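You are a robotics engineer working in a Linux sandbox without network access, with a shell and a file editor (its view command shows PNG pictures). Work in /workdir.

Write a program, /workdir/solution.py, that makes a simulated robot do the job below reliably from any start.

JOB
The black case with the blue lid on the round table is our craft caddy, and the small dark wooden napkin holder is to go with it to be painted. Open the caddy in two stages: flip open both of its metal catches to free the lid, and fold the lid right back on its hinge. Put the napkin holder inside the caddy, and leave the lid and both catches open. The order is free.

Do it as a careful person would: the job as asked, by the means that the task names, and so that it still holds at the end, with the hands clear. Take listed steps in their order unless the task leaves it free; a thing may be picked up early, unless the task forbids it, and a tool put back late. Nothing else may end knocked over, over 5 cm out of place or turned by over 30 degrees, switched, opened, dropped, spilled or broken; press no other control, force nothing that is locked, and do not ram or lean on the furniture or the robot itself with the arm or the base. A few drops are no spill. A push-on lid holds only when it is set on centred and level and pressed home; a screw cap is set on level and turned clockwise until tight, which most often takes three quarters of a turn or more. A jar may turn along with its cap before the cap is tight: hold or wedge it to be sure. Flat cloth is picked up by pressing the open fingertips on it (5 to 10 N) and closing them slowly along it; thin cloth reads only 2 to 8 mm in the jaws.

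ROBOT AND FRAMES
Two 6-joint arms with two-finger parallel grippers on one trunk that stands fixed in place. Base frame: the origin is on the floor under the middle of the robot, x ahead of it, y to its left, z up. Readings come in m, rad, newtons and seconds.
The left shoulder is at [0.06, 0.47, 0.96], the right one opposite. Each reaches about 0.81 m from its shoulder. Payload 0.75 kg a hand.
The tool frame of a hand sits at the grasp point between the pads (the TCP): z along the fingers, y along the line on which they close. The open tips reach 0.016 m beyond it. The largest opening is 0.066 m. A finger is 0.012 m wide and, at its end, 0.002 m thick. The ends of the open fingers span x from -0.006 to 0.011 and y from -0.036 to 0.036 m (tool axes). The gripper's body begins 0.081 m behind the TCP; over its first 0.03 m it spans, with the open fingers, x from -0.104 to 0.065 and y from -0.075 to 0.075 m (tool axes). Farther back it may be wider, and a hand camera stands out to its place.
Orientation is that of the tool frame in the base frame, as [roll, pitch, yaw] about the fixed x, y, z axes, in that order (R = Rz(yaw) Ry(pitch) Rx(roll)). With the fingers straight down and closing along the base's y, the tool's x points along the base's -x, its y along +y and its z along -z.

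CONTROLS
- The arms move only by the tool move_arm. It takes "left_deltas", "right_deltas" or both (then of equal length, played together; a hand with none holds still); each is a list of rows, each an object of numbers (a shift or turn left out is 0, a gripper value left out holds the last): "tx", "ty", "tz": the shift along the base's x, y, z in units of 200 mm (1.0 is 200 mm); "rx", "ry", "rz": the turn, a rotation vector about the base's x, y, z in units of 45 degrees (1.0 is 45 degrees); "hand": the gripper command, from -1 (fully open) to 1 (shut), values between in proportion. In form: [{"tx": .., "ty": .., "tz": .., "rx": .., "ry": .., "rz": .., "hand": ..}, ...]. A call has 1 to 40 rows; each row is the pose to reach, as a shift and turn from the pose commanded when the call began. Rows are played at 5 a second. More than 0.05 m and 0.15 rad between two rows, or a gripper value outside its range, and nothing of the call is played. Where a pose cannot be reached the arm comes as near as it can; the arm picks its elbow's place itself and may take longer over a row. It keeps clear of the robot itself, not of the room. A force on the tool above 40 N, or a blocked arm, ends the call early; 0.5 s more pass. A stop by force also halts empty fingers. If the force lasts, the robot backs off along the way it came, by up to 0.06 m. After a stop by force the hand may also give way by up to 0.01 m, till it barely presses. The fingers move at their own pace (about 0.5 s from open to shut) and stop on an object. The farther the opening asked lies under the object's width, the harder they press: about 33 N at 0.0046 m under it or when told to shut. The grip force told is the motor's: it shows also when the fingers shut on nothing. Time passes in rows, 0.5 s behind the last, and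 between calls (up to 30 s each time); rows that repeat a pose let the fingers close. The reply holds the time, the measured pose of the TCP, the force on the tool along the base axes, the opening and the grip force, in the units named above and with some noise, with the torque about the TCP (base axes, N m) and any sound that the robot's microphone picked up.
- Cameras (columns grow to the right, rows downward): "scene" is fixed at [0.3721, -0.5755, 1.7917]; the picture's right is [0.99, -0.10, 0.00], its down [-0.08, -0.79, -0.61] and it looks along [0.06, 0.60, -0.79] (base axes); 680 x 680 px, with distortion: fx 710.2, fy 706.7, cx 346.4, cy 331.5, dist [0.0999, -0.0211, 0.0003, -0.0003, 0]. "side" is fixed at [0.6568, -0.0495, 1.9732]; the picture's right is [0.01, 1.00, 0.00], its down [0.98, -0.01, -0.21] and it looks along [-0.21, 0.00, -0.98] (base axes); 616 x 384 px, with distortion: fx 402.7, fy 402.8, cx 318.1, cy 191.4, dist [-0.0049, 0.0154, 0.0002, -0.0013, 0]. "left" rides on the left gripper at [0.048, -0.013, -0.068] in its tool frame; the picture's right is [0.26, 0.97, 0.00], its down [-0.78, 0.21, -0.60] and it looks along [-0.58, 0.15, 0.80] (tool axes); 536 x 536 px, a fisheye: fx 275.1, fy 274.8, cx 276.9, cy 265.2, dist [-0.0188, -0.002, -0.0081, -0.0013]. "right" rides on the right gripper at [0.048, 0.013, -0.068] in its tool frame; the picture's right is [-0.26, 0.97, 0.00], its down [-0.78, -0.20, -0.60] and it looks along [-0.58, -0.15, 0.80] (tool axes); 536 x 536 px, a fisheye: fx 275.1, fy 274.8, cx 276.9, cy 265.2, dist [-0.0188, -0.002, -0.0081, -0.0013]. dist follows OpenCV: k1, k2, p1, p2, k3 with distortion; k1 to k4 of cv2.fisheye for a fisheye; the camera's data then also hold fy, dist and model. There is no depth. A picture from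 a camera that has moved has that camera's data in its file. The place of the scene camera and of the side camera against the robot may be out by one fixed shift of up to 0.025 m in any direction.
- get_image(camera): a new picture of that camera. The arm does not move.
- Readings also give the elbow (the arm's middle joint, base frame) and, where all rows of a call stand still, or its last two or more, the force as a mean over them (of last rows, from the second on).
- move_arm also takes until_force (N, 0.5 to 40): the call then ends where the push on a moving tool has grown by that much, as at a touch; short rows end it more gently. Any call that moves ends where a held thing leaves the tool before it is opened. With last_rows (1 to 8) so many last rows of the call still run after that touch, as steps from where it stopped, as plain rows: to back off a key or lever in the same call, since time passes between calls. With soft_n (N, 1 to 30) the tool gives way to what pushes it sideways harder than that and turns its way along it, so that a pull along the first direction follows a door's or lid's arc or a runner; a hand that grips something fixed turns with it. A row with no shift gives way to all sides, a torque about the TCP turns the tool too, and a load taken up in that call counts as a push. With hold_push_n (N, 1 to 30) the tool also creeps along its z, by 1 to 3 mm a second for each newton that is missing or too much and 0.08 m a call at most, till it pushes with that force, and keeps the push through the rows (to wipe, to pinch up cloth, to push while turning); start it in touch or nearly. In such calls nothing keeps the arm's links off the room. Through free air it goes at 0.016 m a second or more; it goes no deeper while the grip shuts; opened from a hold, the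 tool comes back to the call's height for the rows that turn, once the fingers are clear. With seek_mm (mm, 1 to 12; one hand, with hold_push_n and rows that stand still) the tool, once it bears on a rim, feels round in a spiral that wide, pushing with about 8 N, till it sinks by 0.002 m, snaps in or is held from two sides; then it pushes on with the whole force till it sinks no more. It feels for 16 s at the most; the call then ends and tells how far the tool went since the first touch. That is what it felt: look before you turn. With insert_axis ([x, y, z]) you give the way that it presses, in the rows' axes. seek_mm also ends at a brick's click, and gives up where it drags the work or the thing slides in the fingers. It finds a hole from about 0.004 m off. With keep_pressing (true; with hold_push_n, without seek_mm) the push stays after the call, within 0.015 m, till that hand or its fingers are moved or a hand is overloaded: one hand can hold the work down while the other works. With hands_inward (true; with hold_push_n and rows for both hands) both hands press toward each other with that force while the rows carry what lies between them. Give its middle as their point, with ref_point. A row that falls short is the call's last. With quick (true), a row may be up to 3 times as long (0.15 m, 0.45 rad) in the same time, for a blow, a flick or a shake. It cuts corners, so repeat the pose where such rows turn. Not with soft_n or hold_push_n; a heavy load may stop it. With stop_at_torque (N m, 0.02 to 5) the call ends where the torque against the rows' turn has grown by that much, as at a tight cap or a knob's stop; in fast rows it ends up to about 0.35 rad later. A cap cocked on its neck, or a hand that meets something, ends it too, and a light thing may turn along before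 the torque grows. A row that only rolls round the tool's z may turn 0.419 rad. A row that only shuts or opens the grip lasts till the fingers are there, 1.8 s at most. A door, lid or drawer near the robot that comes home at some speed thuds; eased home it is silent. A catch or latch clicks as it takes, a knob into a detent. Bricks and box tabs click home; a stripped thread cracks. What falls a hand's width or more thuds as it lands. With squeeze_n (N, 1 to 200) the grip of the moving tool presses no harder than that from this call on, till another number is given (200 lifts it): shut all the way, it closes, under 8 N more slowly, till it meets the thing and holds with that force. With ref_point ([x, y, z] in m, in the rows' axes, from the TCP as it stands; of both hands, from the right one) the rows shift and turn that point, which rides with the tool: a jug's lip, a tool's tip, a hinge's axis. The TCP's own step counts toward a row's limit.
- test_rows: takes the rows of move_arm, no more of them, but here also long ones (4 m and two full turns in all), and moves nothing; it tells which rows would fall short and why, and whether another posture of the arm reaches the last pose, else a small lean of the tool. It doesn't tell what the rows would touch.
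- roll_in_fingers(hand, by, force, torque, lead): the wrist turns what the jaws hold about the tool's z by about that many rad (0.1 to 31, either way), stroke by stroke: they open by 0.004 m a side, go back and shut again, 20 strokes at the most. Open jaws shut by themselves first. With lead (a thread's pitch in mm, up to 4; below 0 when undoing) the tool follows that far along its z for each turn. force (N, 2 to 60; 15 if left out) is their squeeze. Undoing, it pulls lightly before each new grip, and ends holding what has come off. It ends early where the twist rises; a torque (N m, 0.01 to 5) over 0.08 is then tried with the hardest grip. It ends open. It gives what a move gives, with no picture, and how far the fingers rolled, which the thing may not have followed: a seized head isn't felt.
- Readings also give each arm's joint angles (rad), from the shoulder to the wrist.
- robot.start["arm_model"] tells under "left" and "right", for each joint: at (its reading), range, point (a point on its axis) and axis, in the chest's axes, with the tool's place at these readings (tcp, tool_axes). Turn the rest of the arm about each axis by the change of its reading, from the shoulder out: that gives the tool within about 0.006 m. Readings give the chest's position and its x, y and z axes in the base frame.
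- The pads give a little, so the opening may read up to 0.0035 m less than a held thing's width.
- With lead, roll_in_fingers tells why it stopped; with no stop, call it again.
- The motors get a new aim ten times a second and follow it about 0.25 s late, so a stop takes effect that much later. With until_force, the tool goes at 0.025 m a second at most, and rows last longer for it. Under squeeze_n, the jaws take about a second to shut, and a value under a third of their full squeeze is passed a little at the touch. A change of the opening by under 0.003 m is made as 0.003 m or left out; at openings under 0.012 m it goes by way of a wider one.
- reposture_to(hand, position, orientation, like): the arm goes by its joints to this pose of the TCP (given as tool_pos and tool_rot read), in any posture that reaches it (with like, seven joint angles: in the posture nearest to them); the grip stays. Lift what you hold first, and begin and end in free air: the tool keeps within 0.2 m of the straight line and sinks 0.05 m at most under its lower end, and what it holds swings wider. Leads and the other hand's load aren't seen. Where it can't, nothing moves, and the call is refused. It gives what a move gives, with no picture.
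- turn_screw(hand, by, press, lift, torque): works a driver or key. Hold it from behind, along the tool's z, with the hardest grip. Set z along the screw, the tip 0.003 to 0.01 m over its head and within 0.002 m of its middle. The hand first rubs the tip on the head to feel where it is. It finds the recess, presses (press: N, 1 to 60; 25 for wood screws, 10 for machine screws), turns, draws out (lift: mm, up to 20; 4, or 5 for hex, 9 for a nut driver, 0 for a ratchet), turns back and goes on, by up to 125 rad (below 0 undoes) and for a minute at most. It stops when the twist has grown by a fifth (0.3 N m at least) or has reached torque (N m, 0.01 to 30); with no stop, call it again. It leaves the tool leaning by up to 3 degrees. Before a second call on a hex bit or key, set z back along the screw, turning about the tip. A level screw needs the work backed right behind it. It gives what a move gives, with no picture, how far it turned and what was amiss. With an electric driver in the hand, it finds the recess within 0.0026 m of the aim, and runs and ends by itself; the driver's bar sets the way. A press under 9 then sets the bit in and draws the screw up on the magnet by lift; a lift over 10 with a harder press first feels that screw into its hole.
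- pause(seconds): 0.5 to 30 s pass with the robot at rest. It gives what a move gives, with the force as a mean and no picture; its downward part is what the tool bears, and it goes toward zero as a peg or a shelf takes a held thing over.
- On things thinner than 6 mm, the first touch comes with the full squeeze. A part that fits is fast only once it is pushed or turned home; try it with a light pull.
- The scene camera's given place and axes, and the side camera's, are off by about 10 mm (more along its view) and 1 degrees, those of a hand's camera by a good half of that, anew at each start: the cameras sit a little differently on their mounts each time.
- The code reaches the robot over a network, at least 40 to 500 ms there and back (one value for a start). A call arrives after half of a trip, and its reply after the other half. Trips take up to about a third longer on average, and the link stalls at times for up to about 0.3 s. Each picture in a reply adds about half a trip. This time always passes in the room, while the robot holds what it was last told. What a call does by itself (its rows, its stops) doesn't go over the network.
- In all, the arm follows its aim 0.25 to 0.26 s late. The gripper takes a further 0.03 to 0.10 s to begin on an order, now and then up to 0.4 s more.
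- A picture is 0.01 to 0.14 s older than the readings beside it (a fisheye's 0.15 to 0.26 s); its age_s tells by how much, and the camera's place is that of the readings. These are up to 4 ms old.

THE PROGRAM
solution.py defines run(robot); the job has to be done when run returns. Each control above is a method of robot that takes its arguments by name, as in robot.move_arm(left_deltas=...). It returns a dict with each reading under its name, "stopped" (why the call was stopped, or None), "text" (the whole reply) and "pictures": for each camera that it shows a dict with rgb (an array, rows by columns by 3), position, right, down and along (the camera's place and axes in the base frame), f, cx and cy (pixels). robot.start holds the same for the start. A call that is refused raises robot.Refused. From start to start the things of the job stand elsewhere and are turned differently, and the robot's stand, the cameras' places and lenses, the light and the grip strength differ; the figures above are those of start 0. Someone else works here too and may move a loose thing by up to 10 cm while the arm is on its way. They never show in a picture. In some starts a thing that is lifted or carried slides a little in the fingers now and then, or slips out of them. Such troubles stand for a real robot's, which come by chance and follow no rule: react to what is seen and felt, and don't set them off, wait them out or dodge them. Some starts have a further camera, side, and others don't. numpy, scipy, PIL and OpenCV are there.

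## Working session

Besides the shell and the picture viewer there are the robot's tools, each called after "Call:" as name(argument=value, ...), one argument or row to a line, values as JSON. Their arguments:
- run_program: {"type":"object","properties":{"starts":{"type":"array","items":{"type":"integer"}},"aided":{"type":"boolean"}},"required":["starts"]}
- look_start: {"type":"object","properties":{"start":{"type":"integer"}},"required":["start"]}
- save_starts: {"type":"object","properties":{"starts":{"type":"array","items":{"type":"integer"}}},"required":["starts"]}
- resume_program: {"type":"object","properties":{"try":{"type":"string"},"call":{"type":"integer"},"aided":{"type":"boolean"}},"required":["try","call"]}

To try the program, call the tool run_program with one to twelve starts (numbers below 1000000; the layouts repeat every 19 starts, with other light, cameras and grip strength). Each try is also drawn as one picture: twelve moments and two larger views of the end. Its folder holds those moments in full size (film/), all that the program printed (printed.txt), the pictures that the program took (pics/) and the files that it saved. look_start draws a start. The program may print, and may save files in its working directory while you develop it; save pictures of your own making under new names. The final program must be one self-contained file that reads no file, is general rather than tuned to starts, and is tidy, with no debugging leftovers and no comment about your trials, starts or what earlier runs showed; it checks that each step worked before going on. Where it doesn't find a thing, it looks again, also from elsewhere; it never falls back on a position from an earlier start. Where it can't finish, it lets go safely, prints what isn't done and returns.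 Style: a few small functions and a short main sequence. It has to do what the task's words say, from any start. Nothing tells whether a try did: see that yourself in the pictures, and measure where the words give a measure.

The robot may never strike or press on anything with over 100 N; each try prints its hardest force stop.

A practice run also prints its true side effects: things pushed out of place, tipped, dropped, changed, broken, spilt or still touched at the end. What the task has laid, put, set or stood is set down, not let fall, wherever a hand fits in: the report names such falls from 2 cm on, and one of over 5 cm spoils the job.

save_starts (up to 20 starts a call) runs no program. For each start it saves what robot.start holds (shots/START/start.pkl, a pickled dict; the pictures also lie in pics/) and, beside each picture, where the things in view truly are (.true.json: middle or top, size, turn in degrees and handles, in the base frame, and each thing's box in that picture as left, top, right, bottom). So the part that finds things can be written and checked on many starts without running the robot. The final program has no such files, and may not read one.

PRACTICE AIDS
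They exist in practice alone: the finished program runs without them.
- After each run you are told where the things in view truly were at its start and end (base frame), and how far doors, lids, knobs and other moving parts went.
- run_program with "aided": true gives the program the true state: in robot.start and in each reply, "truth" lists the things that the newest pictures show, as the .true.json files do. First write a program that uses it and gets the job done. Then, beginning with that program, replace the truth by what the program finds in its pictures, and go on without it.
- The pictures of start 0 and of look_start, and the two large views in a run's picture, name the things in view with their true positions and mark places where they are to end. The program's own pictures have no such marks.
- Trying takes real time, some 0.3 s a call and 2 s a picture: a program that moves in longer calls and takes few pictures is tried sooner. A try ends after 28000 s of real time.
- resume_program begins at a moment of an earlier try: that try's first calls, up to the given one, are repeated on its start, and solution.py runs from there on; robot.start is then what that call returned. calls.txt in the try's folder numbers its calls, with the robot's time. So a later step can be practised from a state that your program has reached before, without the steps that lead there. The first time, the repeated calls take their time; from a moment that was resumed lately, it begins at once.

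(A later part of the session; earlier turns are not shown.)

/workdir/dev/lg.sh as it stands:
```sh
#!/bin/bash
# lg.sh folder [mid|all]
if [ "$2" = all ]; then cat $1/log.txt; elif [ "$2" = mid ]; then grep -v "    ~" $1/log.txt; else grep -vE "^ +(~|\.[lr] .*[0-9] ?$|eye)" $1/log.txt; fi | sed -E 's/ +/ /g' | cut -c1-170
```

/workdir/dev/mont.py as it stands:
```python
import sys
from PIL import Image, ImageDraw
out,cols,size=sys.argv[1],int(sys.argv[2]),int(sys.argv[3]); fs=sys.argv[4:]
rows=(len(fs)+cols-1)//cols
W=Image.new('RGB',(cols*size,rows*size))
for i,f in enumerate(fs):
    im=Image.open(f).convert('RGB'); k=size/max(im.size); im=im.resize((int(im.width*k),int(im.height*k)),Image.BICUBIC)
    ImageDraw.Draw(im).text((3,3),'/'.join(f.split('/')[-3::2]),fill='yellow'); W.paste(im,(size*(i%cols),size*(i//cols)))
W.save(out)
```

Call:
run_program(
  starts=[32,34,35,36,37,38,40,41,43,42],
  aided=true,
)

```text
start 32: the program ran to its end; ended at 308 s after 136 calls; force stops 0; side effects: none; picture: runs/026_start32/film.png
truly, at the start (base frame, m): left catch of the tool box middle [0.384, 0.051, 0.987], turned to -0.0 degrees (shut 0.0, open 95.0); right catch of the tool box middle [0.508, -0.136, 0.987], turned to -0.0 degrees (shut 0.0, open 95.0); tool box lid middle [0.538, 0.018, 0.997], turned to -0.0 degrees (shut 0.0, open 105.0); napkin holder middle [0.569, 0.329, 0.867], turned 118.0 degrees; tool box middle [0.539, 0.019, 0.891], turned -56.0 degrees; blue reel of thread middle [0.5, -0.325, 0.85], turned 90.0 degrees
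truly, at the end (base frame, m): left catch of the tool box middle [0.313, 0.04, 0.93], turned to 95.0 degrees (shut 0.0, open 95.0); right catch of the tool box middle [0.412, -0.16, 0.93], turned to 95.0 degrees (shut 0.0, open 95.0); tool box lid middle [0.667, 0.09, 1.047], turned to 105.0 degrees (shut 0.0, open 105.0); napkin holder middle [0.512, 0.007, 0.871], turned 101.0 degrees; tool box middle [0.51, 0.013, 0.891], turned -64.0 degrees
truly, parts that move: left catch of the tool box turns from 0 (shut) to 95 (open) degrees: -0 at the start, -0 to 95 on the way, 95 at the end; right catch of the tool box turns from 0 (shut) to 95 (open) degrees: -0 at the start, -0 to 95 on the way, 95 at the end; tool box lid turns from 0 (shut) to 105 (open) degrees: -0 at the start, -0 to 105 on the way, 105 at the end
Setback: the fingers missed the napkin holder.

start 34: the program ran to its end; ended at 197 s after 105 calls; force stops 0; side effects: none; picture: runs/026_start34/film.png
truly, at the start (base frame, m): left catch of the tool box middle [0.52, -0.121, 0.987], turned to -0.0 degrees (shut 0.0, open 95.0); right catch of the tool box middle [0.533, -0.345, 0.987], turned to -0.0 degrees (shut 0.0, open 95.0); tool box lid middle [0.637, -0.226, 0.997], turned to -0.0 degrees (shut 0.0, open 105.0); napkin holder middle [0.423, 0.143, 0.867], turned 110.0 degrees; tool box middle [0.638, -0.226, 0.891], turned -87.0 degrees; blue reel of thread middle [0.5, -0.564, 0.85], turned 90.0 degrees; table window left curtain middle [0.603, 0.716, 1.288], slid to 0.0 (shut 0.0, open 0.2)
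truly, at the end (base frame, m): left catch of the tool box middle [0.478, -0.125, 0.93], turned to 95.0 degrees (shut 0.0, open 95.0); right catch of the tool box middle [0.495, -0.348, 0.93], turned to 95.0 degrees (shut 0.0, open 95.0); tool box lid middle [0.825, -0.211, 1.047], turned to 105.0 degrees (shut 0.0, open 105.0); napkin holder middle [0.675, -0.21, 0.871], turned 64.0 degrees; tool box middle [0.651, -0.224, 0.891], turned -86.0 degrees; table window left curtain middle [0.603, 0.716, 1.288], slid to 0.0 (shut 0.0, open 0.2)
truly, parts that move: left catch of the tool box turns from 0 (shut) to 95 (open) degrees: -0 at the start, -0 to 95 on the way, 95 at the end; right catch of the tool box turns from 0 (shut) to 95 (open) degrees: -0 at the start, -0 to 95 on the way, 95 at the end; tool box lid turns from 0 (shut) to 105 (open) degrees: -0 at the start, -0 to 105 on the way, 105 at the end; table window left curtain slides from 0 (shut) to 200 (open) mm: 0 at the start, 0 to 0 on the way, 0 at the end

start 35: the program ran to its end; ended at 330 s after 138 calls; force stops 0; side effects: none; picture: runs/026_start35/film.png
truly, at the start (base frame, m): left catch of the tool box middle [0.601, -0.047, 0.987], turned to -0.0 degrees (shut 0.0, open 95.0); right catch of the tool box middle [0.378, -0.056, 0.987], turned to -0.0 degrees (shut 0.0, open 95.0); tool box lid middle [0.494, -0.162, 0.997], turned to -0.0 degrees (shut 0.0, open 105.0); napkin holder middle [0.548, 0.33, 0.867], turned 4.0 degrees; tool box middle [0.494, -0.163, 0.891], turned -178.0 degrees; blue reel of thread middle [0.5, -0.415, 0.85], turned 90.0 degrees
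truly, at the end (base frame, m): left catch of the tool box middle [0.597, -0.008, 0.93], turned to 95.0 degrees (shut 0.0, open 95.0); right catch of the tool box middle [0.374, -0.017, 0.93], turned to 95.0 degrees (shut 0.0, open 95.0); tool box lid middle [0.499, -0.352, 1.047], turned to 105.0 degrees (shut 0.0, open 105.0); napkin holder middle [0.566, -0.174, 0.871], turned 167.0 degrees; tool box middle [0.492, -0.177, 0.891], turned -178.0 degrees
truly, parts that move: left catch of the tool box turns from 0 (shut) to 95 (open) degrees: -0 at the start, -0 to 95 on the way, 95 at the end; right catch of the tool box turns from 0 (shut) to 95 (open) degrees: -0 at the start, -0 to 95 on the way, 95 at the end; tool box lid turns from 0 (shut) to 105 (open) degrees: -0 at the start, -0 to 105 on the way, 105 at the end

start 36: the program ran to its end; ended at 501 s after 215 calls; force stops 0; side effects: none; picture: runs/026_start36/film.png
truly, at the start (base frame, m): left catch of the tool box middle [0.684, 0.144, 0.987], turned to -0.0 degrees (shut 0.0, open 95.0); right catch of the tool box middle [0.462, 0.111, 0.987], turned to -0.0 degrees (shut 0.0, open 95.0); tool box lid middle [0.589, 0.018, 0.997], turned to -0.0 degrees (shut 0.0, open 105.0); napkin holder middle [0.491, 0.253, 0.867], turned 178.0 degrees; tool box middle [0.589, 0.017, 0.891], turned -172.0 degrees; blue reel of thread middle [0.5, -0.429, 0.85], turned 90.0 degrees; table window left curtain middle [0.603, 0.716, 1.288], slid to 0.0 (shut 0.0, open 0.2)
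truly, at the end (base frame, m): left catch of the tool box middle [0.66, 0.15, 0.93], turned to 95.0 degrees (shut 0.0, open 95.0); right catch of the tool box middle [0.44, 0.11, 0.93], turned to 95.0 degrees (shut 0.0, open 95.0); tool box lid middle [0.598, -0.133, 1.07], turned to 66.9 degrees (shut 0.0, open 105.0); napkin holder middle [0.491, 0.253, 0.867], turned 178.0 degrees; tool box middle [0.579, -0.032, 0.891], turned -170.0 degrees; table window left curtain middle [0.603, 0.716, 1.288], slid to 0.0 (shut 0.0, open 0.2)
truly, parts that move: left catch of the tool box turns from 0 (shut) to 95 (open) degrees: -0 at the start, -0 to 95 on the way, 95 at the end; right catch of the tool box turns from 0 (shut) to 95 (open) degrees: -0 at the start, -0 to 95 on the way, 95 at the end; tool box lid turns from 0 (shut) to 105 (open) degrees: -0 at the start, -0 to 66.9 on the way, 66.9 at the end; table window left curtain slides from 0 (shut) to 200 (open) mm: 0 at the start, 0 to 0 on the way, 0 at the end
Setback: a catch isn't right open.
Setback: the lid isn't right back.
Setback: the lid isn't right back.
Setback: the lid isn't right back.
Setback: the lid isn't right back.
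Setback: the caddy is not to be seen.
Not done: the lid and the napkin holder.

start 37: the program ran to its end; ended at 299 s after 137 calls; force stops 0; side effects: none; picture: runs/026_start37/film.png
truly, at the start (base frame, m): left catch of the tool box middle [0.621, 0.055, 0.987], turned to -0.0 degrees (shut 0.0, open 95.0); right catch of the tool box middle [0.454, -0.095, 0.987], turned to -0.0 degrees (shut 0.0, open 95.0); tool box lid middle [0.611, -0.102, 0.997], turned to -0.0 degrees (shut 0.0, open 105.0); napkin holder middle [0.475, 0.3, 0.867], turned 103.0 degrees; tool box middle [0.612, -0.103, 0.891], turned -138.0 degrees; blue reel of thread middle [0.5, -0.429, 0.85], turned 90.0 degrees
truly, at the end (base frame, m): left catch of the tool box middle [0.597, 0.091, 0.93], turned to 95.0 degrees (shut 0.0, open 95.0); right catch of the tool box middle [0.403, -0.022, 0.93], turned to 95.0 degrees (shut 0.0, open 95.0); tool box lid middle [0.671, -0.258, 1.047], turned to 105.0 degrees (shut 0.0, open 105.0); napkin holder middle [0.588, -0.105, 0.871], turned 15.0 degrees; tool box middle [0.583, -0.107, 0.891], turned -150.0 degrees
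truly, parts that move: left catch of the tool box turns from 0 (shut) to 95 (open) degrees: -0 at the start, -0 to 95 on the way, 95 at the end; right catch of the tool box turns from 0 (shut) to 95 (open) degrees: -0 at the start, -0 to 95 on the way, 95 at the end; tool box lid turns from 0 (shut) to 105 (open) degrees: -0 at the start, -0 to 105 on the way, 105 at the end

start 38: the program ran to its end; ended at 264 s after 127 calls; force stops 0; side effects: none; picture: runs/026_start38/film.png
truly, at the start (base frame, m): left catch of the tool box middle [0.378, -0.231, 0.987], turned to -0.0 degrees (shut 0.0, open 95.0); right catch of the tool box middle [0.594, -0.289, 0.987], turned to -0.0 degrees (shut 0.0, open 95.0); tool box lid middle [0.515, -0.153, 0.997], turned to -0.0 degrees (shut 0.0, open 105.0); napkin holder middle [0.511, 0.102, 0.867], turned -57.0 degrees; tool box middle [0.515, -0.152, 0.891], turned -15.0 degrees; blue reel of thread middle [0.5, -0.522, 0.85], turned 90.0 degrees
truly, at the end (base frame, m): left catch of the tool box middle [0.375, -0.266, 0.93], turned to 95.0 degrees (shut 0.0, open 95.0); right catch of the tool box middle [0.591, -0.326, 0.93], turned to 95.0 degrees (shut 0.0, open 95.0); tool box lid middle [0.575, 0.03, 1.047], turned to 105.0 degrees (shut 0.0, open 105.0); napkin holder middle [0.52, -0.133, 0.871], turned -178.0 degrees; tool box middle [0.527, -0.138, 0.891], turned -16.0 degrees
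truly, parts that move: left catch of the tool box turns from 0 (shut) to 95 (open) degrees: -0 at the start, -0 to 95 on the way, 95 at the end; right catch of the tool box turns from 0 (shut) to 95 (open) degrees: -0 at the start, -0 to 95 on the way, 95 at the end; tool box lid turns from 0 (shut) to 105 (open) degrees: -0 at the start, -0 to 105 on the way, 105 at the end
Setback: a catch stays shut.

start 40: the program ran to its end; ended at 245 s after 113 calls; force stops 0; side effects: none; picture: runs/026_start40/film.png
truly, at the start (base frame, m): left catch of the tool box middle [0.562, 0.134, 0.987], turned to -0.0 degrees (shut 0.0, open 95.0); right catch of the tool box middle [0.352, 0.055, 0.987], turned to -0.0 degrees (shut 0.0, open 95.0); tool box lid middle [0.496, -0.009, 0.997], turned to -0.0 degrees (shut 0.0, open 105.0); napkin holder middle [0.516, 0.269, 0.867], turned -104.0 degrees; tool box middle [0.496, -0.01, 0.891], turned -159.0 degrees; blue reel of thread middle [0.5, -0.378, 0.85], turned 90.0 degrees
truly, at the end (base frame, m): left catch of the tool box middle [0.521, 0.194, 0.934], turned to 91.2 degrees (shut 0.0, open 95.0); right catch of the tool box middle [0.309, 0.121, 0.93], turned to 95.0 degrees (shut 0.0, open 95.0); tool box lid middle [0.524, -0.163, 1.047], turned to 105.0 degrees (shut 0.0, open 105.0); napkin holder middle [0.523, -0.002, 0.871], turned -11.0 degrees; tool box middle [0.468, 0.002, 0.891], turned -161.0 degrees
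truly, parts that move: left catch of the tool box turns from 0 (shut) to 95 (open) degrees: -0 at the start, -0 to 95 on the way, 91.2 at the end; right catch of the tool box turns from 0 (shut) to 95 (open) degrees: -0 at the start, -0 to 95 on the way, 95 at the end; tool box lid turns from 0 (shut) to 105 (open) degrees: -0 at the start, -0 to 105 on the way, 105 at the end

start 41: the program ran to its end; ended at 303 s after 136 calls; force stops 0; side effects: none; picture: runs/026_start41/film.png
truly, at the start (base frame, m): left catch of the tool box middle [0.504, -0.229, 0.987], turned to -0.0 degrees (shut 0.0, open 95.0); right catch of the tool box middle [0.723, -0.277, 0.987], turned to -0.0 degrees (shut 0.0, open 95.0); tool box lid middle [0.637, -0.145, 0.997], turned to -0.0 degrees (shut 0.0, open 105.0); napkin holder middle [0.549, 0.182, 0.867], turned -88.0 degrees; tool box middle [0.637, -0.144, 0.891], turned -12.0 degrees
truly, at the end (base frame, m): left catch of the tool box middle [0.467, -0.294, 0.93], turned to 95.0 degrees (shut 0.0, open 95.0); right catch of the tool box middle [0.686, -0.34, 0.93], turned to 95.0 degrees (shut 0.0, open 95.0); tool box lid middle [0.646, 0.015, 1.047], turned to 105.0 degrees (shut 0.0, open 105.0); napkin holder middle [0.592, -0.16, 0.871], turned -176.0 degrees; tool box middle [0.61, -0.156, 0.891], turned -12.0 degrees
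truly, parts that move: left catch of the tool box turns from 0 (shut) to 95 (open) degrees: -0 at the start, -0 to 95 on the way, 95 at the end; right catch of the tool box turns from 0 (shut) to 95 (open) degrees: -0 at the start, -0 to 95 on the way, 95 at the end; tool box lid turns from 0 (shut) to 105 (open) degrees: -0 at the start, -0 to 105 on the way, 105 at the end

start 43: the program ran to its end; ended at 291 s after 132 calls; force stops 0; side effects: none; picture: runs/026_start43/film.png
truly, at the start (base frame, m): left catch of the tool box middle [0.622, 0.175, 0.987], turned to -0.0 degrees (shut 0.0, open 95.0); right catch of the tool box middle [0.399, 0.158, 0.987], turned to -0.0 degrees (shut 0.0, open 95.0); tool box lid middle [0.519, 0.056, 0.997], turned to -0.0 degrees (shut 0.0, open 105.0); napkin holder middle [0.48, 0.302, 0.867], turned 37.0 degrees; tool box middle [0.519, 0.055, 0.891], turned -176.0 degrees; blue reel of thread middle [0.464, -0.4, 0.85], turned 90.0 degrees
truly, at the end (base frame, m): left catch of the tool box middle [0.636, 0.214, 0.93], turned to 95.0 degrees (shut 0.0, open 95.0); right catch of the tool box middle [0.412, 0.224, 0.93], turned to 95.0 degrees (shut 0.0, open 95.0); tool box lid middle [0.508, -0.12, 1.047], turned to 105.0 degrees (shut 0.0, open 105.0); napkin holder middle [0.479, 0.05, 0.871], turned 162.0 degrees; tool box middle [0.516, 0.055, 0.891], turned 177.0 degrees
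truly, parts that move: left catch of the tool box turns from 0 (shut) to 95 (open) degrees: -0 at the start, -0 to 95 on the way, 95 at the end; right catch of the tool box turns from 0 (shut) to 95 (open) degrees: -0 at the start, -0 to 95 on the way, 95 at the end; tool box lid turns from 0 (shut) to 105 (open) degrees: -0 at the start, -0 to 105 on the way, 105 at the end
Setback: the lid is out of reach.

start 42: the program ran to its end; ended at 241 s after 111 calls; force stops 0; side effects: none; picture: runs/026_start42/film.png
truly, at the start (base frame, m): left catch of the tool box middle [0.375, -0.217, 0.987], turned to -0.0 degrees (shut 0.0, open 95.0); right catch of the tool box middle [0.568, -0.33, 0.987], turned to -0.0 degrees (shut 0.0, open 95.0); tool box lid middle [0.527, -0.178, 0.997], turned to -0.0 degrees (shut 0.0, open 105.0); napkin holder middle [0.506, 0.264, 0.867], turned -47.0 degrees; tool box middle [0.528, -0.177, 0.891], turned -30.0 degrees; blue reel of thread middle [0.457, -0.4, 0.85], turned 90.0 degrees
truly, at the end (base frame, m): left catch of the tool box middle [0.356, -0.254, 0.93], turned to 95.0 degrees (shut 0.0, open 95.0); right catch of the tool box middle [0.548, -0.369, 0.93], turned to 95.0 degrees (shut 0.0, open 95.0); tool box lid middle [0.627, -0.021, 1.047], turned to 105.0 degrees (shut 0.0, open 105.0); napkin holder middle [0.628, -0.214, 0.871], turned 165.0 degrees; tool box middle [0.537, -0.17, 0.891], turned -31.0 degrees
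truly, parts that move: left catch of the tool box turns from 0 (shut) to 95 (open) degrees: -0 at the start, -0 to 95 on the way, 95 at the end; right catch of the tool box turns from 0 (shut) to 95 (open) degrees: -0 at the start, -0 to 95 on the way, 95 at the end; tool box lid turns from 0 (shut) to 105 (open) degrees: -0 at the start, -0 to 105 on the way, 105 at the end
Setback: the napkin holder doesn't get down to the ground.
```

```bash
cd /workdir; dev/lg.sh runs/026_start36 mid | grep -v "pick " | sed -n '/== open_lid/,$p' | cut -c1-130 | head -90
```

```text
== open_lid #95 0
 track m0.58 (0.468,0.047,-170) away 125 TRUE 95 95 -0 too[0.469, 0.053, 0.891]-170.0/0 nap[0.491, 0.253, 0.867]178.0/0
 holder m0.89 (0.486,0.247,-2) z0.830 TRUE 95 95 -0 too[0.469, 0.053, 0.891]-170.0/0 nap[0.491, 0.253, 0.867]178.0/0
== slide_caddy #97
 plan the caddy's handle right cost 2.8 z [-0.64 -0.21 -0.74] d0.570
 .l #98 n14 tip[ 109 -450 456] F[ 6 -4 12] w65.5 d0.515 
 .r #99 n21 tip[ 88 16 248] F[ -8 -17 -7] w65.9 d0.538 
 register r #101 m0.89 off[ 0.6 -2.3 0.3] z[-0.4 -0.1 0.2 -0.3 1. -0.3]
 .r #102 n3 tip[ 57 7 211] F[-12 -18 -5] w50.0 d0.545 
 .r #103 n2 tip[ 58 5 213] F[-10 -20 -8] w50.0 d0.547 
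 .r #104 n6 tip[ 35 -3 189] F[-13 -19 1] w49.8 d0.554 
 pressed 4 above 5.9 tip[ 35 -3 189] F[-13 -19 1];
 .r #105 n3 tip[ 33 -2 185] F[-6 -8 3] w22.1 d0.554 
 .r #106 n17 tip[-56 62 186] F[-21 -19 -7] w22.3 d0.573 
 .r #107 n3 tip[-54 56 190] F[4 7 4] w49.3 d0.573 
 .r #108 n4 tip[-16 71 234] F[17 19 5] w50.2 d0.556 
 track m0.81 (0.564,-0.000,-169) away 27 TRUE 95 95 -0 too[0.565, 0.005, 0.891]-170.0/0 nap[0.491, 0.253, 0.867]178.0/0
 plan the lid right cost 2.8 z [-0.64 -0.16 -0.75] d0.579
 .r #110 n5 tip[ 74 9 241] F[ 7 7 -3] w50.2 d0.559 
 .r #111 n7 tip[ 84 13 249] F[-1 -3 -9] w65.9 d0.563 
 register r #113 m0.74 off[ 0.6 -0. -0.3] z[-0.4 -0. 0.2 -0.3 0.9 -0.3]
== swing_by_handle #113
 .r #114 n3 tip[ 55 6 209] F[-16 -18 -7] w50.0 d0.568 
 .r #115 n2 tip[ 52 6 212] F[ -9 -12 -6] w50.0 d0.569 
 .r #116 n2 tip[ 54 3 217] F[-6 -9 -6] w50.0 d0.570 
 .r #117 n2 tip[ 55 4 212] F[4 8 7] w50.0 d0.569 
 .r #118 n6 tip[ 29 -2 187] F[-18 -19 -3] w50.0 d0.578 
 pressed 4 above 3.8 tip[ 29 -2 187] F[-18 -19 -3];
 .r #119 n3 tip[ 26 -1 185] F[2 3 8] w22.3 d0.579 
 .r #120 n18 tip[ 30 151 251] F[ 3 2 14] w22.3 d0.478 
 > heard: click
 .r #121 n3 tip[ 30 151 251] F[1 1 0] w45.4 d0.478 
 .r #122 n12 tip[ 54 231 213] F[17 3 -3] w45.4 d0.440 
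 .r #123 n5 tip[ 80 291 225] F[16 -1 -4] w45.4 d0.428 
 .r #124 n27 tip[370 407 454] F[ 1 -3 -10] w65.9 d0.519 
 lid 0.0 TRUE 95 95 -0 too[0.565, -0.03, 0.891]-167.0/0 nap[0.491, 0.253, 0.867]178.0/0
 track m0.91 (0.565,-0.035,-166) away 53 TRUE 95 95 -0 too[0.565, -0.03, 0.891]-167.0/0 nap[0.491, 0.253, 0.867]178.0/0
PRINT Setback: the lid isn't right back.
== open_lid #126 1
 lid 0.0 TRUE 95 95 -0 too[0.565, -0.03, 0.891]-167.0/0 nap[0.491, 0.253, 0.867]178.0/0
 track m0.91 (0.565,-0.035,-166) away 53 TRUE 95 95 -0 too[0.565, -0.03, 0.891]-167.0/0 nap[0.491, 0.253, 0.867]178.0/0
 holder m0.89 (0.486,0.247,-2) z0.830 TRUE 95 95 -0 too[0.565, -0.03, 0.891]-167.0/0 nap[0.491, 0.253, 0.867]178.0/0
== slide_caddy #129
 plan the caddy's handle right cost 2.8 z [-0.64 -0.21 -0.74] d0.570
 .r #130 n21 tip[ 88 16 248] F[-12 -14 -7] w65.9 d0.523 
 register r #132 m0.81 off[ 1.3 -0.6 -0.7] z[-0.4 -0. 0.2 -0.3 0.9 -0.3]
 .r #133 n3 tip[ 59 6 212] F[-14 -14 -5] w50.0 d0.531 
 .r #134 n6 tip[ 33 -4 189] F[-15 -15 -2] w50.0 d0.543 
 pressed 4 above 5.5 tip[ 33 -4 189] F[-15 -15 -2];
 .r #135 n3 tip[ 31 -2 186] F[-10 -10 2] w22.3 d0.543 
 .r #136 n5 tip[ 15 -23 184] F[-19 -25 -9] w22.3 d0.571 
 .r #137 n3 tip[ 17 -29 188] F[-17 -19 -6] w50.2 d0.572 
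 .r #138 n4 tip[ 58 -19 231] F[17 19 4] w50.4 d0.557 
 track m0.83 (0.575,-0.011,-169) away 27 TRUE 95 95 -0 too[0.576, -0.006, 0.891]-170.0/0 nap[0.491, 0.253, 0.867]178.0/0
 plan the lid right cost 2.8 z [-0.64 -0.16 -0.75] d0.578
 .r #140 n5 tip[ 77 8 238] F[ 2 2 -8] w50.4 d0.558 
 .r #141 n7 tip[ 82 12 247] F[ 0 -1 -8] w65.9 d0.560 
 register r #143 m0.77 off[0.5 0.4 0. ] z[-0.4 -0. 0.2 -0.3 0.9 -0.3]
== swing_by_handle #143
 .r #144 n3 tip[ 54 4 215] F[-18 -18 -8] w50.0 d0.568 
 .r #145 n6 tip[ 29 -3 187] F[-18 -18 -2] w50.0 d0.576 
 pressed 4 above 4.1 tip[ 29 -3 187] F[-18 -18 -2];
 .r #146 n3 tip[ 25 -2 185] F[-15 -16 0] w22.5 d0.578 
 .r #147 n18 tip[ 30 151 250] F[-1 2 12] w22.3 d0.461 
 > heard: click
 .r #148 n3 tip[ 30 150 251] F[1 2 2] w45.4 d0.461 
 .r #149 n11 tip[ 60 227 213] F[17 4 -4] w45.4 d0.418 
 .r #150 n5 tip[ 94 282 226] F[17 2 -4] w45.4 d0.398 
 .r #151 n27 tip[378 396 456] F[ 2 -4 -10] w65.9 d0.520 
 lid 0.0 TRUE 95 95 -0 too[0.574, -0.036, 0.891]-168.0/0 nap[0.491, 0.253, 0.867]178.0/0
 track m0.91 (0.574,-0.041,-167) away 55 TRUE 95 95 -0 too[0.574, -0.036, 0.891]-168.0/0 nap[0.491, 0.253, 0.867]178.0/0
PRINT Setback: the lid isn't right back.
== open_lid #153 2
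 lid 0.0 TRUE 95 95 -0 too[0.574, -0.036, 0.891]-168.0/0 nap[0.491, 0.253, 0.867]178.0/0
 track m0.90 (0.574,-0.041,-167) away 55 TRUE 95 95 -0 too[0.574, -0.036, 0.891]-168.0/0 nap[0.491, 0.253, 0.867]178.0/0
 holder m0.89 (0.487,0.247,-2) z0.830 TRUE 95 95 -0 too[0.574, -0.036, 0.891]-168.0/0 nap[0.491, 0.253, 0.867]178.0/0
== slide_caddy #156
 plan the caddy's handle right cost 2.8 z [-0.64 -0.21 -0.74] d0.570
 .r #157 n21 tip[ 88 13 246] F[-12 -14 -6] w65.9 d0.526 
 register r #159 m0.80 off[ 1.4 -0.1 -0.8] z[-0.4 0. 0.2 -0.3 0.9 -0.4]
 .r #160 n3 tip[ 57 5 214] F[0 1 4] w50.0 d0.534 
 .r #161 n2 tip[ 58 6 213] F[-10 -9 -4] w50.0 d0.534 
 .r #162 n6 tip[ 35 -3 188] F[-15 -14 0] w50.0 d0.544 
 pressed 4 above 5.2 tip[ 35 -3 188] F[-15 -14 0];
 .r #163 n3 tip[ 34 -2 184] F[-6 -4 4] w22.3 d0.544 
 .r #164 n6 tip[ 22 -26 184] F[-16 -24 -6] w22.3 d0.568 
 .r #165 n3 tip[ 26 -34 188] F[-16 -20 -6] w50.2 d0.570 
 .r #166 n4 tip[ 67 -24 232] F[17 20 6] w50.4 d0.555 
 track m0.86 (0.580,-0.015,-170) away 29 TRUE 95 95 -0 too[0.581, -0.01, 0.891]-171.0/0 nap[0.491, 0.253, 0.867]178.0/0
 plan the lid right cost 2.9 z [-0.64 -0.16 -0.75] d0.579
```

```bash
cd /workdir; dev/lg.sh runs/026_start32 mid | grep -v "pick " | sed -n '/== pick_holder/,/== set_down/p' | cut -c1-150; echo; dev/lg.sh runs/026_start42 mid | grep -v "pick " | sed -n '/== pick_holder/,$p' | cut -c1-150
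```

```text
== pick_holder #104
 .l #105 n21 tip[-320 168 131] F[-1 1 6] w66.0 d0.471 
 nearby #106 m0.92 [ 4. -0.6 0.3] [ 0. 0.3 -0.1] TRUE 95 95 105 too[0.51, 0.013, 0.891]-64.0/0 nap[0.569, 0.329, 0.867]118.0/0
 .l #107 n5 tip[-324 172 82] F[1 0 6] w40.1 d0.409 
 .l #108 n2 tip[-323 172 83] F[2 2 2] w40.1 d0.409 
 .l #109 n5 tip[-281 169 41] F[-12 3 4] w40.1 d0.416 
 .l #110 n3 tip[-280 169 42] F[-14 1 4] w0.0 d0.416 
 .l #111 n3 tip[-281 169 41] F[-6 -2 -1] w40.1 d0.416 
 .l #112 n3 tip[-322 170 81] F[16 0 -7] w40.1 d0.409 
PRINT Setback: the fingers missed the napkin holder.
 track m0.90 (0.510,0.013,-64) away 30 TRUE 95 95 105 too[0.51, 0.013, 0.891]-64.0/0 nap[0.643, 0.315, 0.867]117.0/0
 holder m0.30 (0.548,0.498,165) z0.830 TRUE 95 95 105 too[0.51, 0.013, 0.891]-64.0/0 nap[0.643, 0.315, 0.867]117.0/0
 holder m0.31 (0.583,0.481,121) z0.830 TRUE 95 95 105 too[0.51, 0.013, 0.891]-64.0/0 nap[0.643, 0.315, 0.867]117.0/0
 .l #116 n13 tip[-303 176 107] F[-16 -1 0] w40.1 d0.448 
 .l #117 n19 tip[-288 204 146] F[-18 0 -4] w66.0 d0.504 
 holder m0.87 (0.642,0.319,118) z0.831 TRUE 95 95 105 too[0.51, 0.013, 0.891]-64.0/0 nap[0.643, 0.315, 0.867]117.0/0
== pick_holder #118
 .l #119 n31 tip[-278 232 129] F[-22 2 -4] w66.0 d0.542 
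 nearby #120 m0.92 [ 1.5 -0.2 0.6] [-0.1 0.2 -0.1] TRUE 95 95 105 too[0.51, 0.013, 0.891]-64.0/0 nap[0.643, 0.315, 0.867]117.0/0
 .l #121 n5 tip[-275 233 87] F[3 0 6] w40.1 d0.484 
 .l #122 n2 tip[-276 231 82] F[2 0 5] w40.1 d0.480 
 .l #123 n5 tip[-238 230 44] F[-16 2 3] w40.1 d0.491 
 .l #124 n3 tip[-237 232 44] F[-18 2 2] w6.5 d0.492 
 .l #125 n2 tip[-239 231 53] F[ 7 0 -9] w6.5 d0.493 
 plan the inside of the caddy left cost 0.1 z [ 0.68 -0.18 -0.71] d0.542
 .l #127 n62 tip[-27 -16 195] F[-16 14 -5] w6.5 d0.546 
== set_down #128 0.02

== pick_holder #75
 .l #76 n16 tip[-303 394 130] F[2 0 7] w66.0 d0.416 
 eye left [ 6.7 2.6 -2.2] m0.85
 nearby #77 m0.92 [-8.8 -5.3 -7. ] [-0.8 -1.5 1.3] TRUE 95 95 105 too[0.537, -0.17, 0.891]-31.0/0 nap[0.506, 0.264, 0.867]-47.0/0
 .l #78 n5 tip[-290 392 77] F[4 0 6] w40.0 d0.337 
 .l #79 n5 tip[-250 387 42] F[-13 3 5] w40.0 d0.359 
 .l #80 n3 tip[-248 387 43] F[-14 3 3] w6.4 d0.360 
 .l #81 n2 tip[-253 384 49] F[ 7 -1 -10] w6.4 d0.360 
== hand_over #81
 .l #82 n31 tip[-190 15 218] F[-11 19 -8] w6.4 d0.517 
 .l #83 n2 tip[-195 13 208] F[1 0 2] w6.4 d0.514 
 .l #84 n2 tip[-194 12 211] F[-3 4 -6] w6.4 d0.515 
 .r #85 n25 tip[-122 -79 258] F[-2 -1 2] w65.8 d0.499 
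 nearby #86 m0.43 [-6.2 15.2 18.9] [ 0.8 -2.1 -0.4] TRUE 95 95 105 too[0.537, -0.17, 0.891]-31.0/0 nap[0.363, -0.082, 1.038]-61.0/1
 .r #87 n2 tip[-140 -83 261] F[17 3 4] w39.8 d0.485 
 .r #88 n5 tip[-184 -61 235] F[15 6 2] w39.8 d0.466 
 .r #89 n3 tip[-183 -60 236] F[3 2 0] w6.4 d0.466 
 .l #90 n3 tip[-193 9 214] F[-5 8 -7] w40.5 d0.516 
 .l #91 n5 tip[-235 36 262] F[ 10 -17 4] w40.5 d0.499 
 plan the inside of the caddy right cost 0.1 z [ 0.84 0.22 -0.5 ] d0.522
 .l #92 n5 tip[-250 46 283] F[ 10 -18 6] w40.5 d0.497 
 .l #93 n27 tip[-535 416 456] F[ 3 -2 -10] w66.0 d0.519 
 .r #95 n52 tip[ 47 20 193] F[-13 -12 -3] w6.4 d0.519 
 .r #96 n2 tip[ 52 17 199] F[ 0 2 -9] w6.4 d0.520 
== set_down #97 0.012
 .r #98 n9 tip[54 17 78] F[1 3 5] w6.4 d0.492 
 .r #99 n4 tip[56 21 66] F[-3 -2 13] w6.4 d0.489 
 pressed 5 above 15.6 tip[56 21 66] F[-3 -2 13];
 .r #100 n9 tip[ 51 16 202] F[ 2 2 -9] w6.4 d0.518 
PRINT Setback: the napkin holder doesn't get down to the ground.
 track m0.85 (0.529,-0.160,-30) away 11 TRUE 95 95 105 too[0.537, -0.17, 0.891]-31.0/0 nap[0.619, -0.216, 1.006]164.0/1
 plan the inside of the caddy right cost 0.1 z [ 0.84 0.22 -0.5 ] d0.522
 .r #102 n11 tip[ 53 17 201] F[-13 -14 -3] w6.4 d0.519 
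== set_down #103 0.02
 .r #104 n9 tip[52 14 72] F[1 3 4] w6.4 d0.488 
 .r #105 n2 tip[52 17 74] F[-12 -12 2] w6.4 d0.490 
 .r #106 n4 tip[56 20 66] F[ 0 2 13] w6.4 d0.489 
 pressed 5 above 15.7 tip[56 20 66] F[ 0 2 13];
 .r #107 n2 tip[57 21 66] F[1 4 6] w6.4 d0.489 
 .r #108 n4 tip[58 20 65] F[2 4 4] w30.4 d0.488 
 .r #109 n9 tip[ 53 18 207] F[ 0 -1 -8] w30.4 d0.520 
 .r #110 n9 tip[ 102 -185 342] F[ 2 0 -8] w30.4 d0.521 
 .r #111 n13 tip[ -58 -396 458] F[4 2 6] w66.0 d0.518 
END TRUE 95 95 105 too[0.537, -0.17, 0.891]-31.0/0 nap[0.628, -0.214, 0.871]165.0/0 cpu 20s
```

```bash
cd /workdir; F=""; for d in runs/025_start* runs/026_start*; do l=$(sed -n '/== hand_over/,/nearby/p' $d/log.txt | grep nearby | head -1); [ -n "$l" ] && { echo "$d $l" | sed -E 's/ +/ /g; s/TRUE.*nap/nap/'; n=$(echo $l | sed -E 's/.*#([0-9]+).*/\1/'); F="$F $d/ov$(printf %03d $n)_near.jpg"; }; done; python dev/mont.py /tmp/m.png 4 380 $F; grep -h "pressed 5" runs/02[56]*/log.txt | awk '{printf "%s ", $4}'
```

```text
runs/025_start25 nearby #109 m0.72 [-24.9 8. -2.7] [ 1.4 0.1 -1.5] nap[0.419, -0.073, 1.041]-63.0/2
runs/025_start26 nearby #123 m0.87 [ 8. 8. -2.6] [-0.2 -0.5 1. ] nap[0.36, -0.161, 0.928]91.0/1
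runs/025_start27 nearby #106 m0.46 [-7. 2.7 1.9] [-0.8 -3.5 7.7] nap[0.417, -0.01, 1.036]-90.0/5
runs/025_start30 nearby #113 m0.68 [ 18.8 3. -22.6] [-0.1 1.4 1.8] nap[0.36, 0.002, 1.037]-88.0/2
runs/026_start34 nearby #86 m0.59 [ 19.5 18.4 -26.3] [1. 0.3 1.5] nap[0.36, -0.075, 0.919]90.0/2
runs/026_start35 nearby #119 m0.43 [-4.6 1.2 -3.1] [-1.2 0.7 5.2] nap[0.36, 0.002, 1.04]-89.0/1
runs/026_start37 nearby #120 m0.67 [ 9.3 6.3 -16.7] [-0.1 0.8 -1.3] nap[0.415, -0.073, 1.016]89.0/4
runs/026_start38 nearby #105 m0.46 [16.3 24.5 0.7] [-1.4 -0.1 -1.3] nap[0.351, -0.178, 1.058]-62.0/3
runs/026_start41 nearby #115 m0.51 [35.4 -7.9 -5.9] [-2.6 -0.3 -2.2] nap[0.351, -0.159, 1.043]-60.0/3
runs/026_start42 nearby #86 m0.43 [-6.2 15.2 18.9] [ 0.8 -2.1 -0.4] nap[0.363, -0.082, 1.038]-61.0/1
5.2 17.8 23.6 0.3 0.7 -7.0 4.3 19.7 -12.9 -5.2 -1.2 -17.0 -4.8 9.8 -11.5 -2.4 -10.5 15.6 15.7 -2.1 
```

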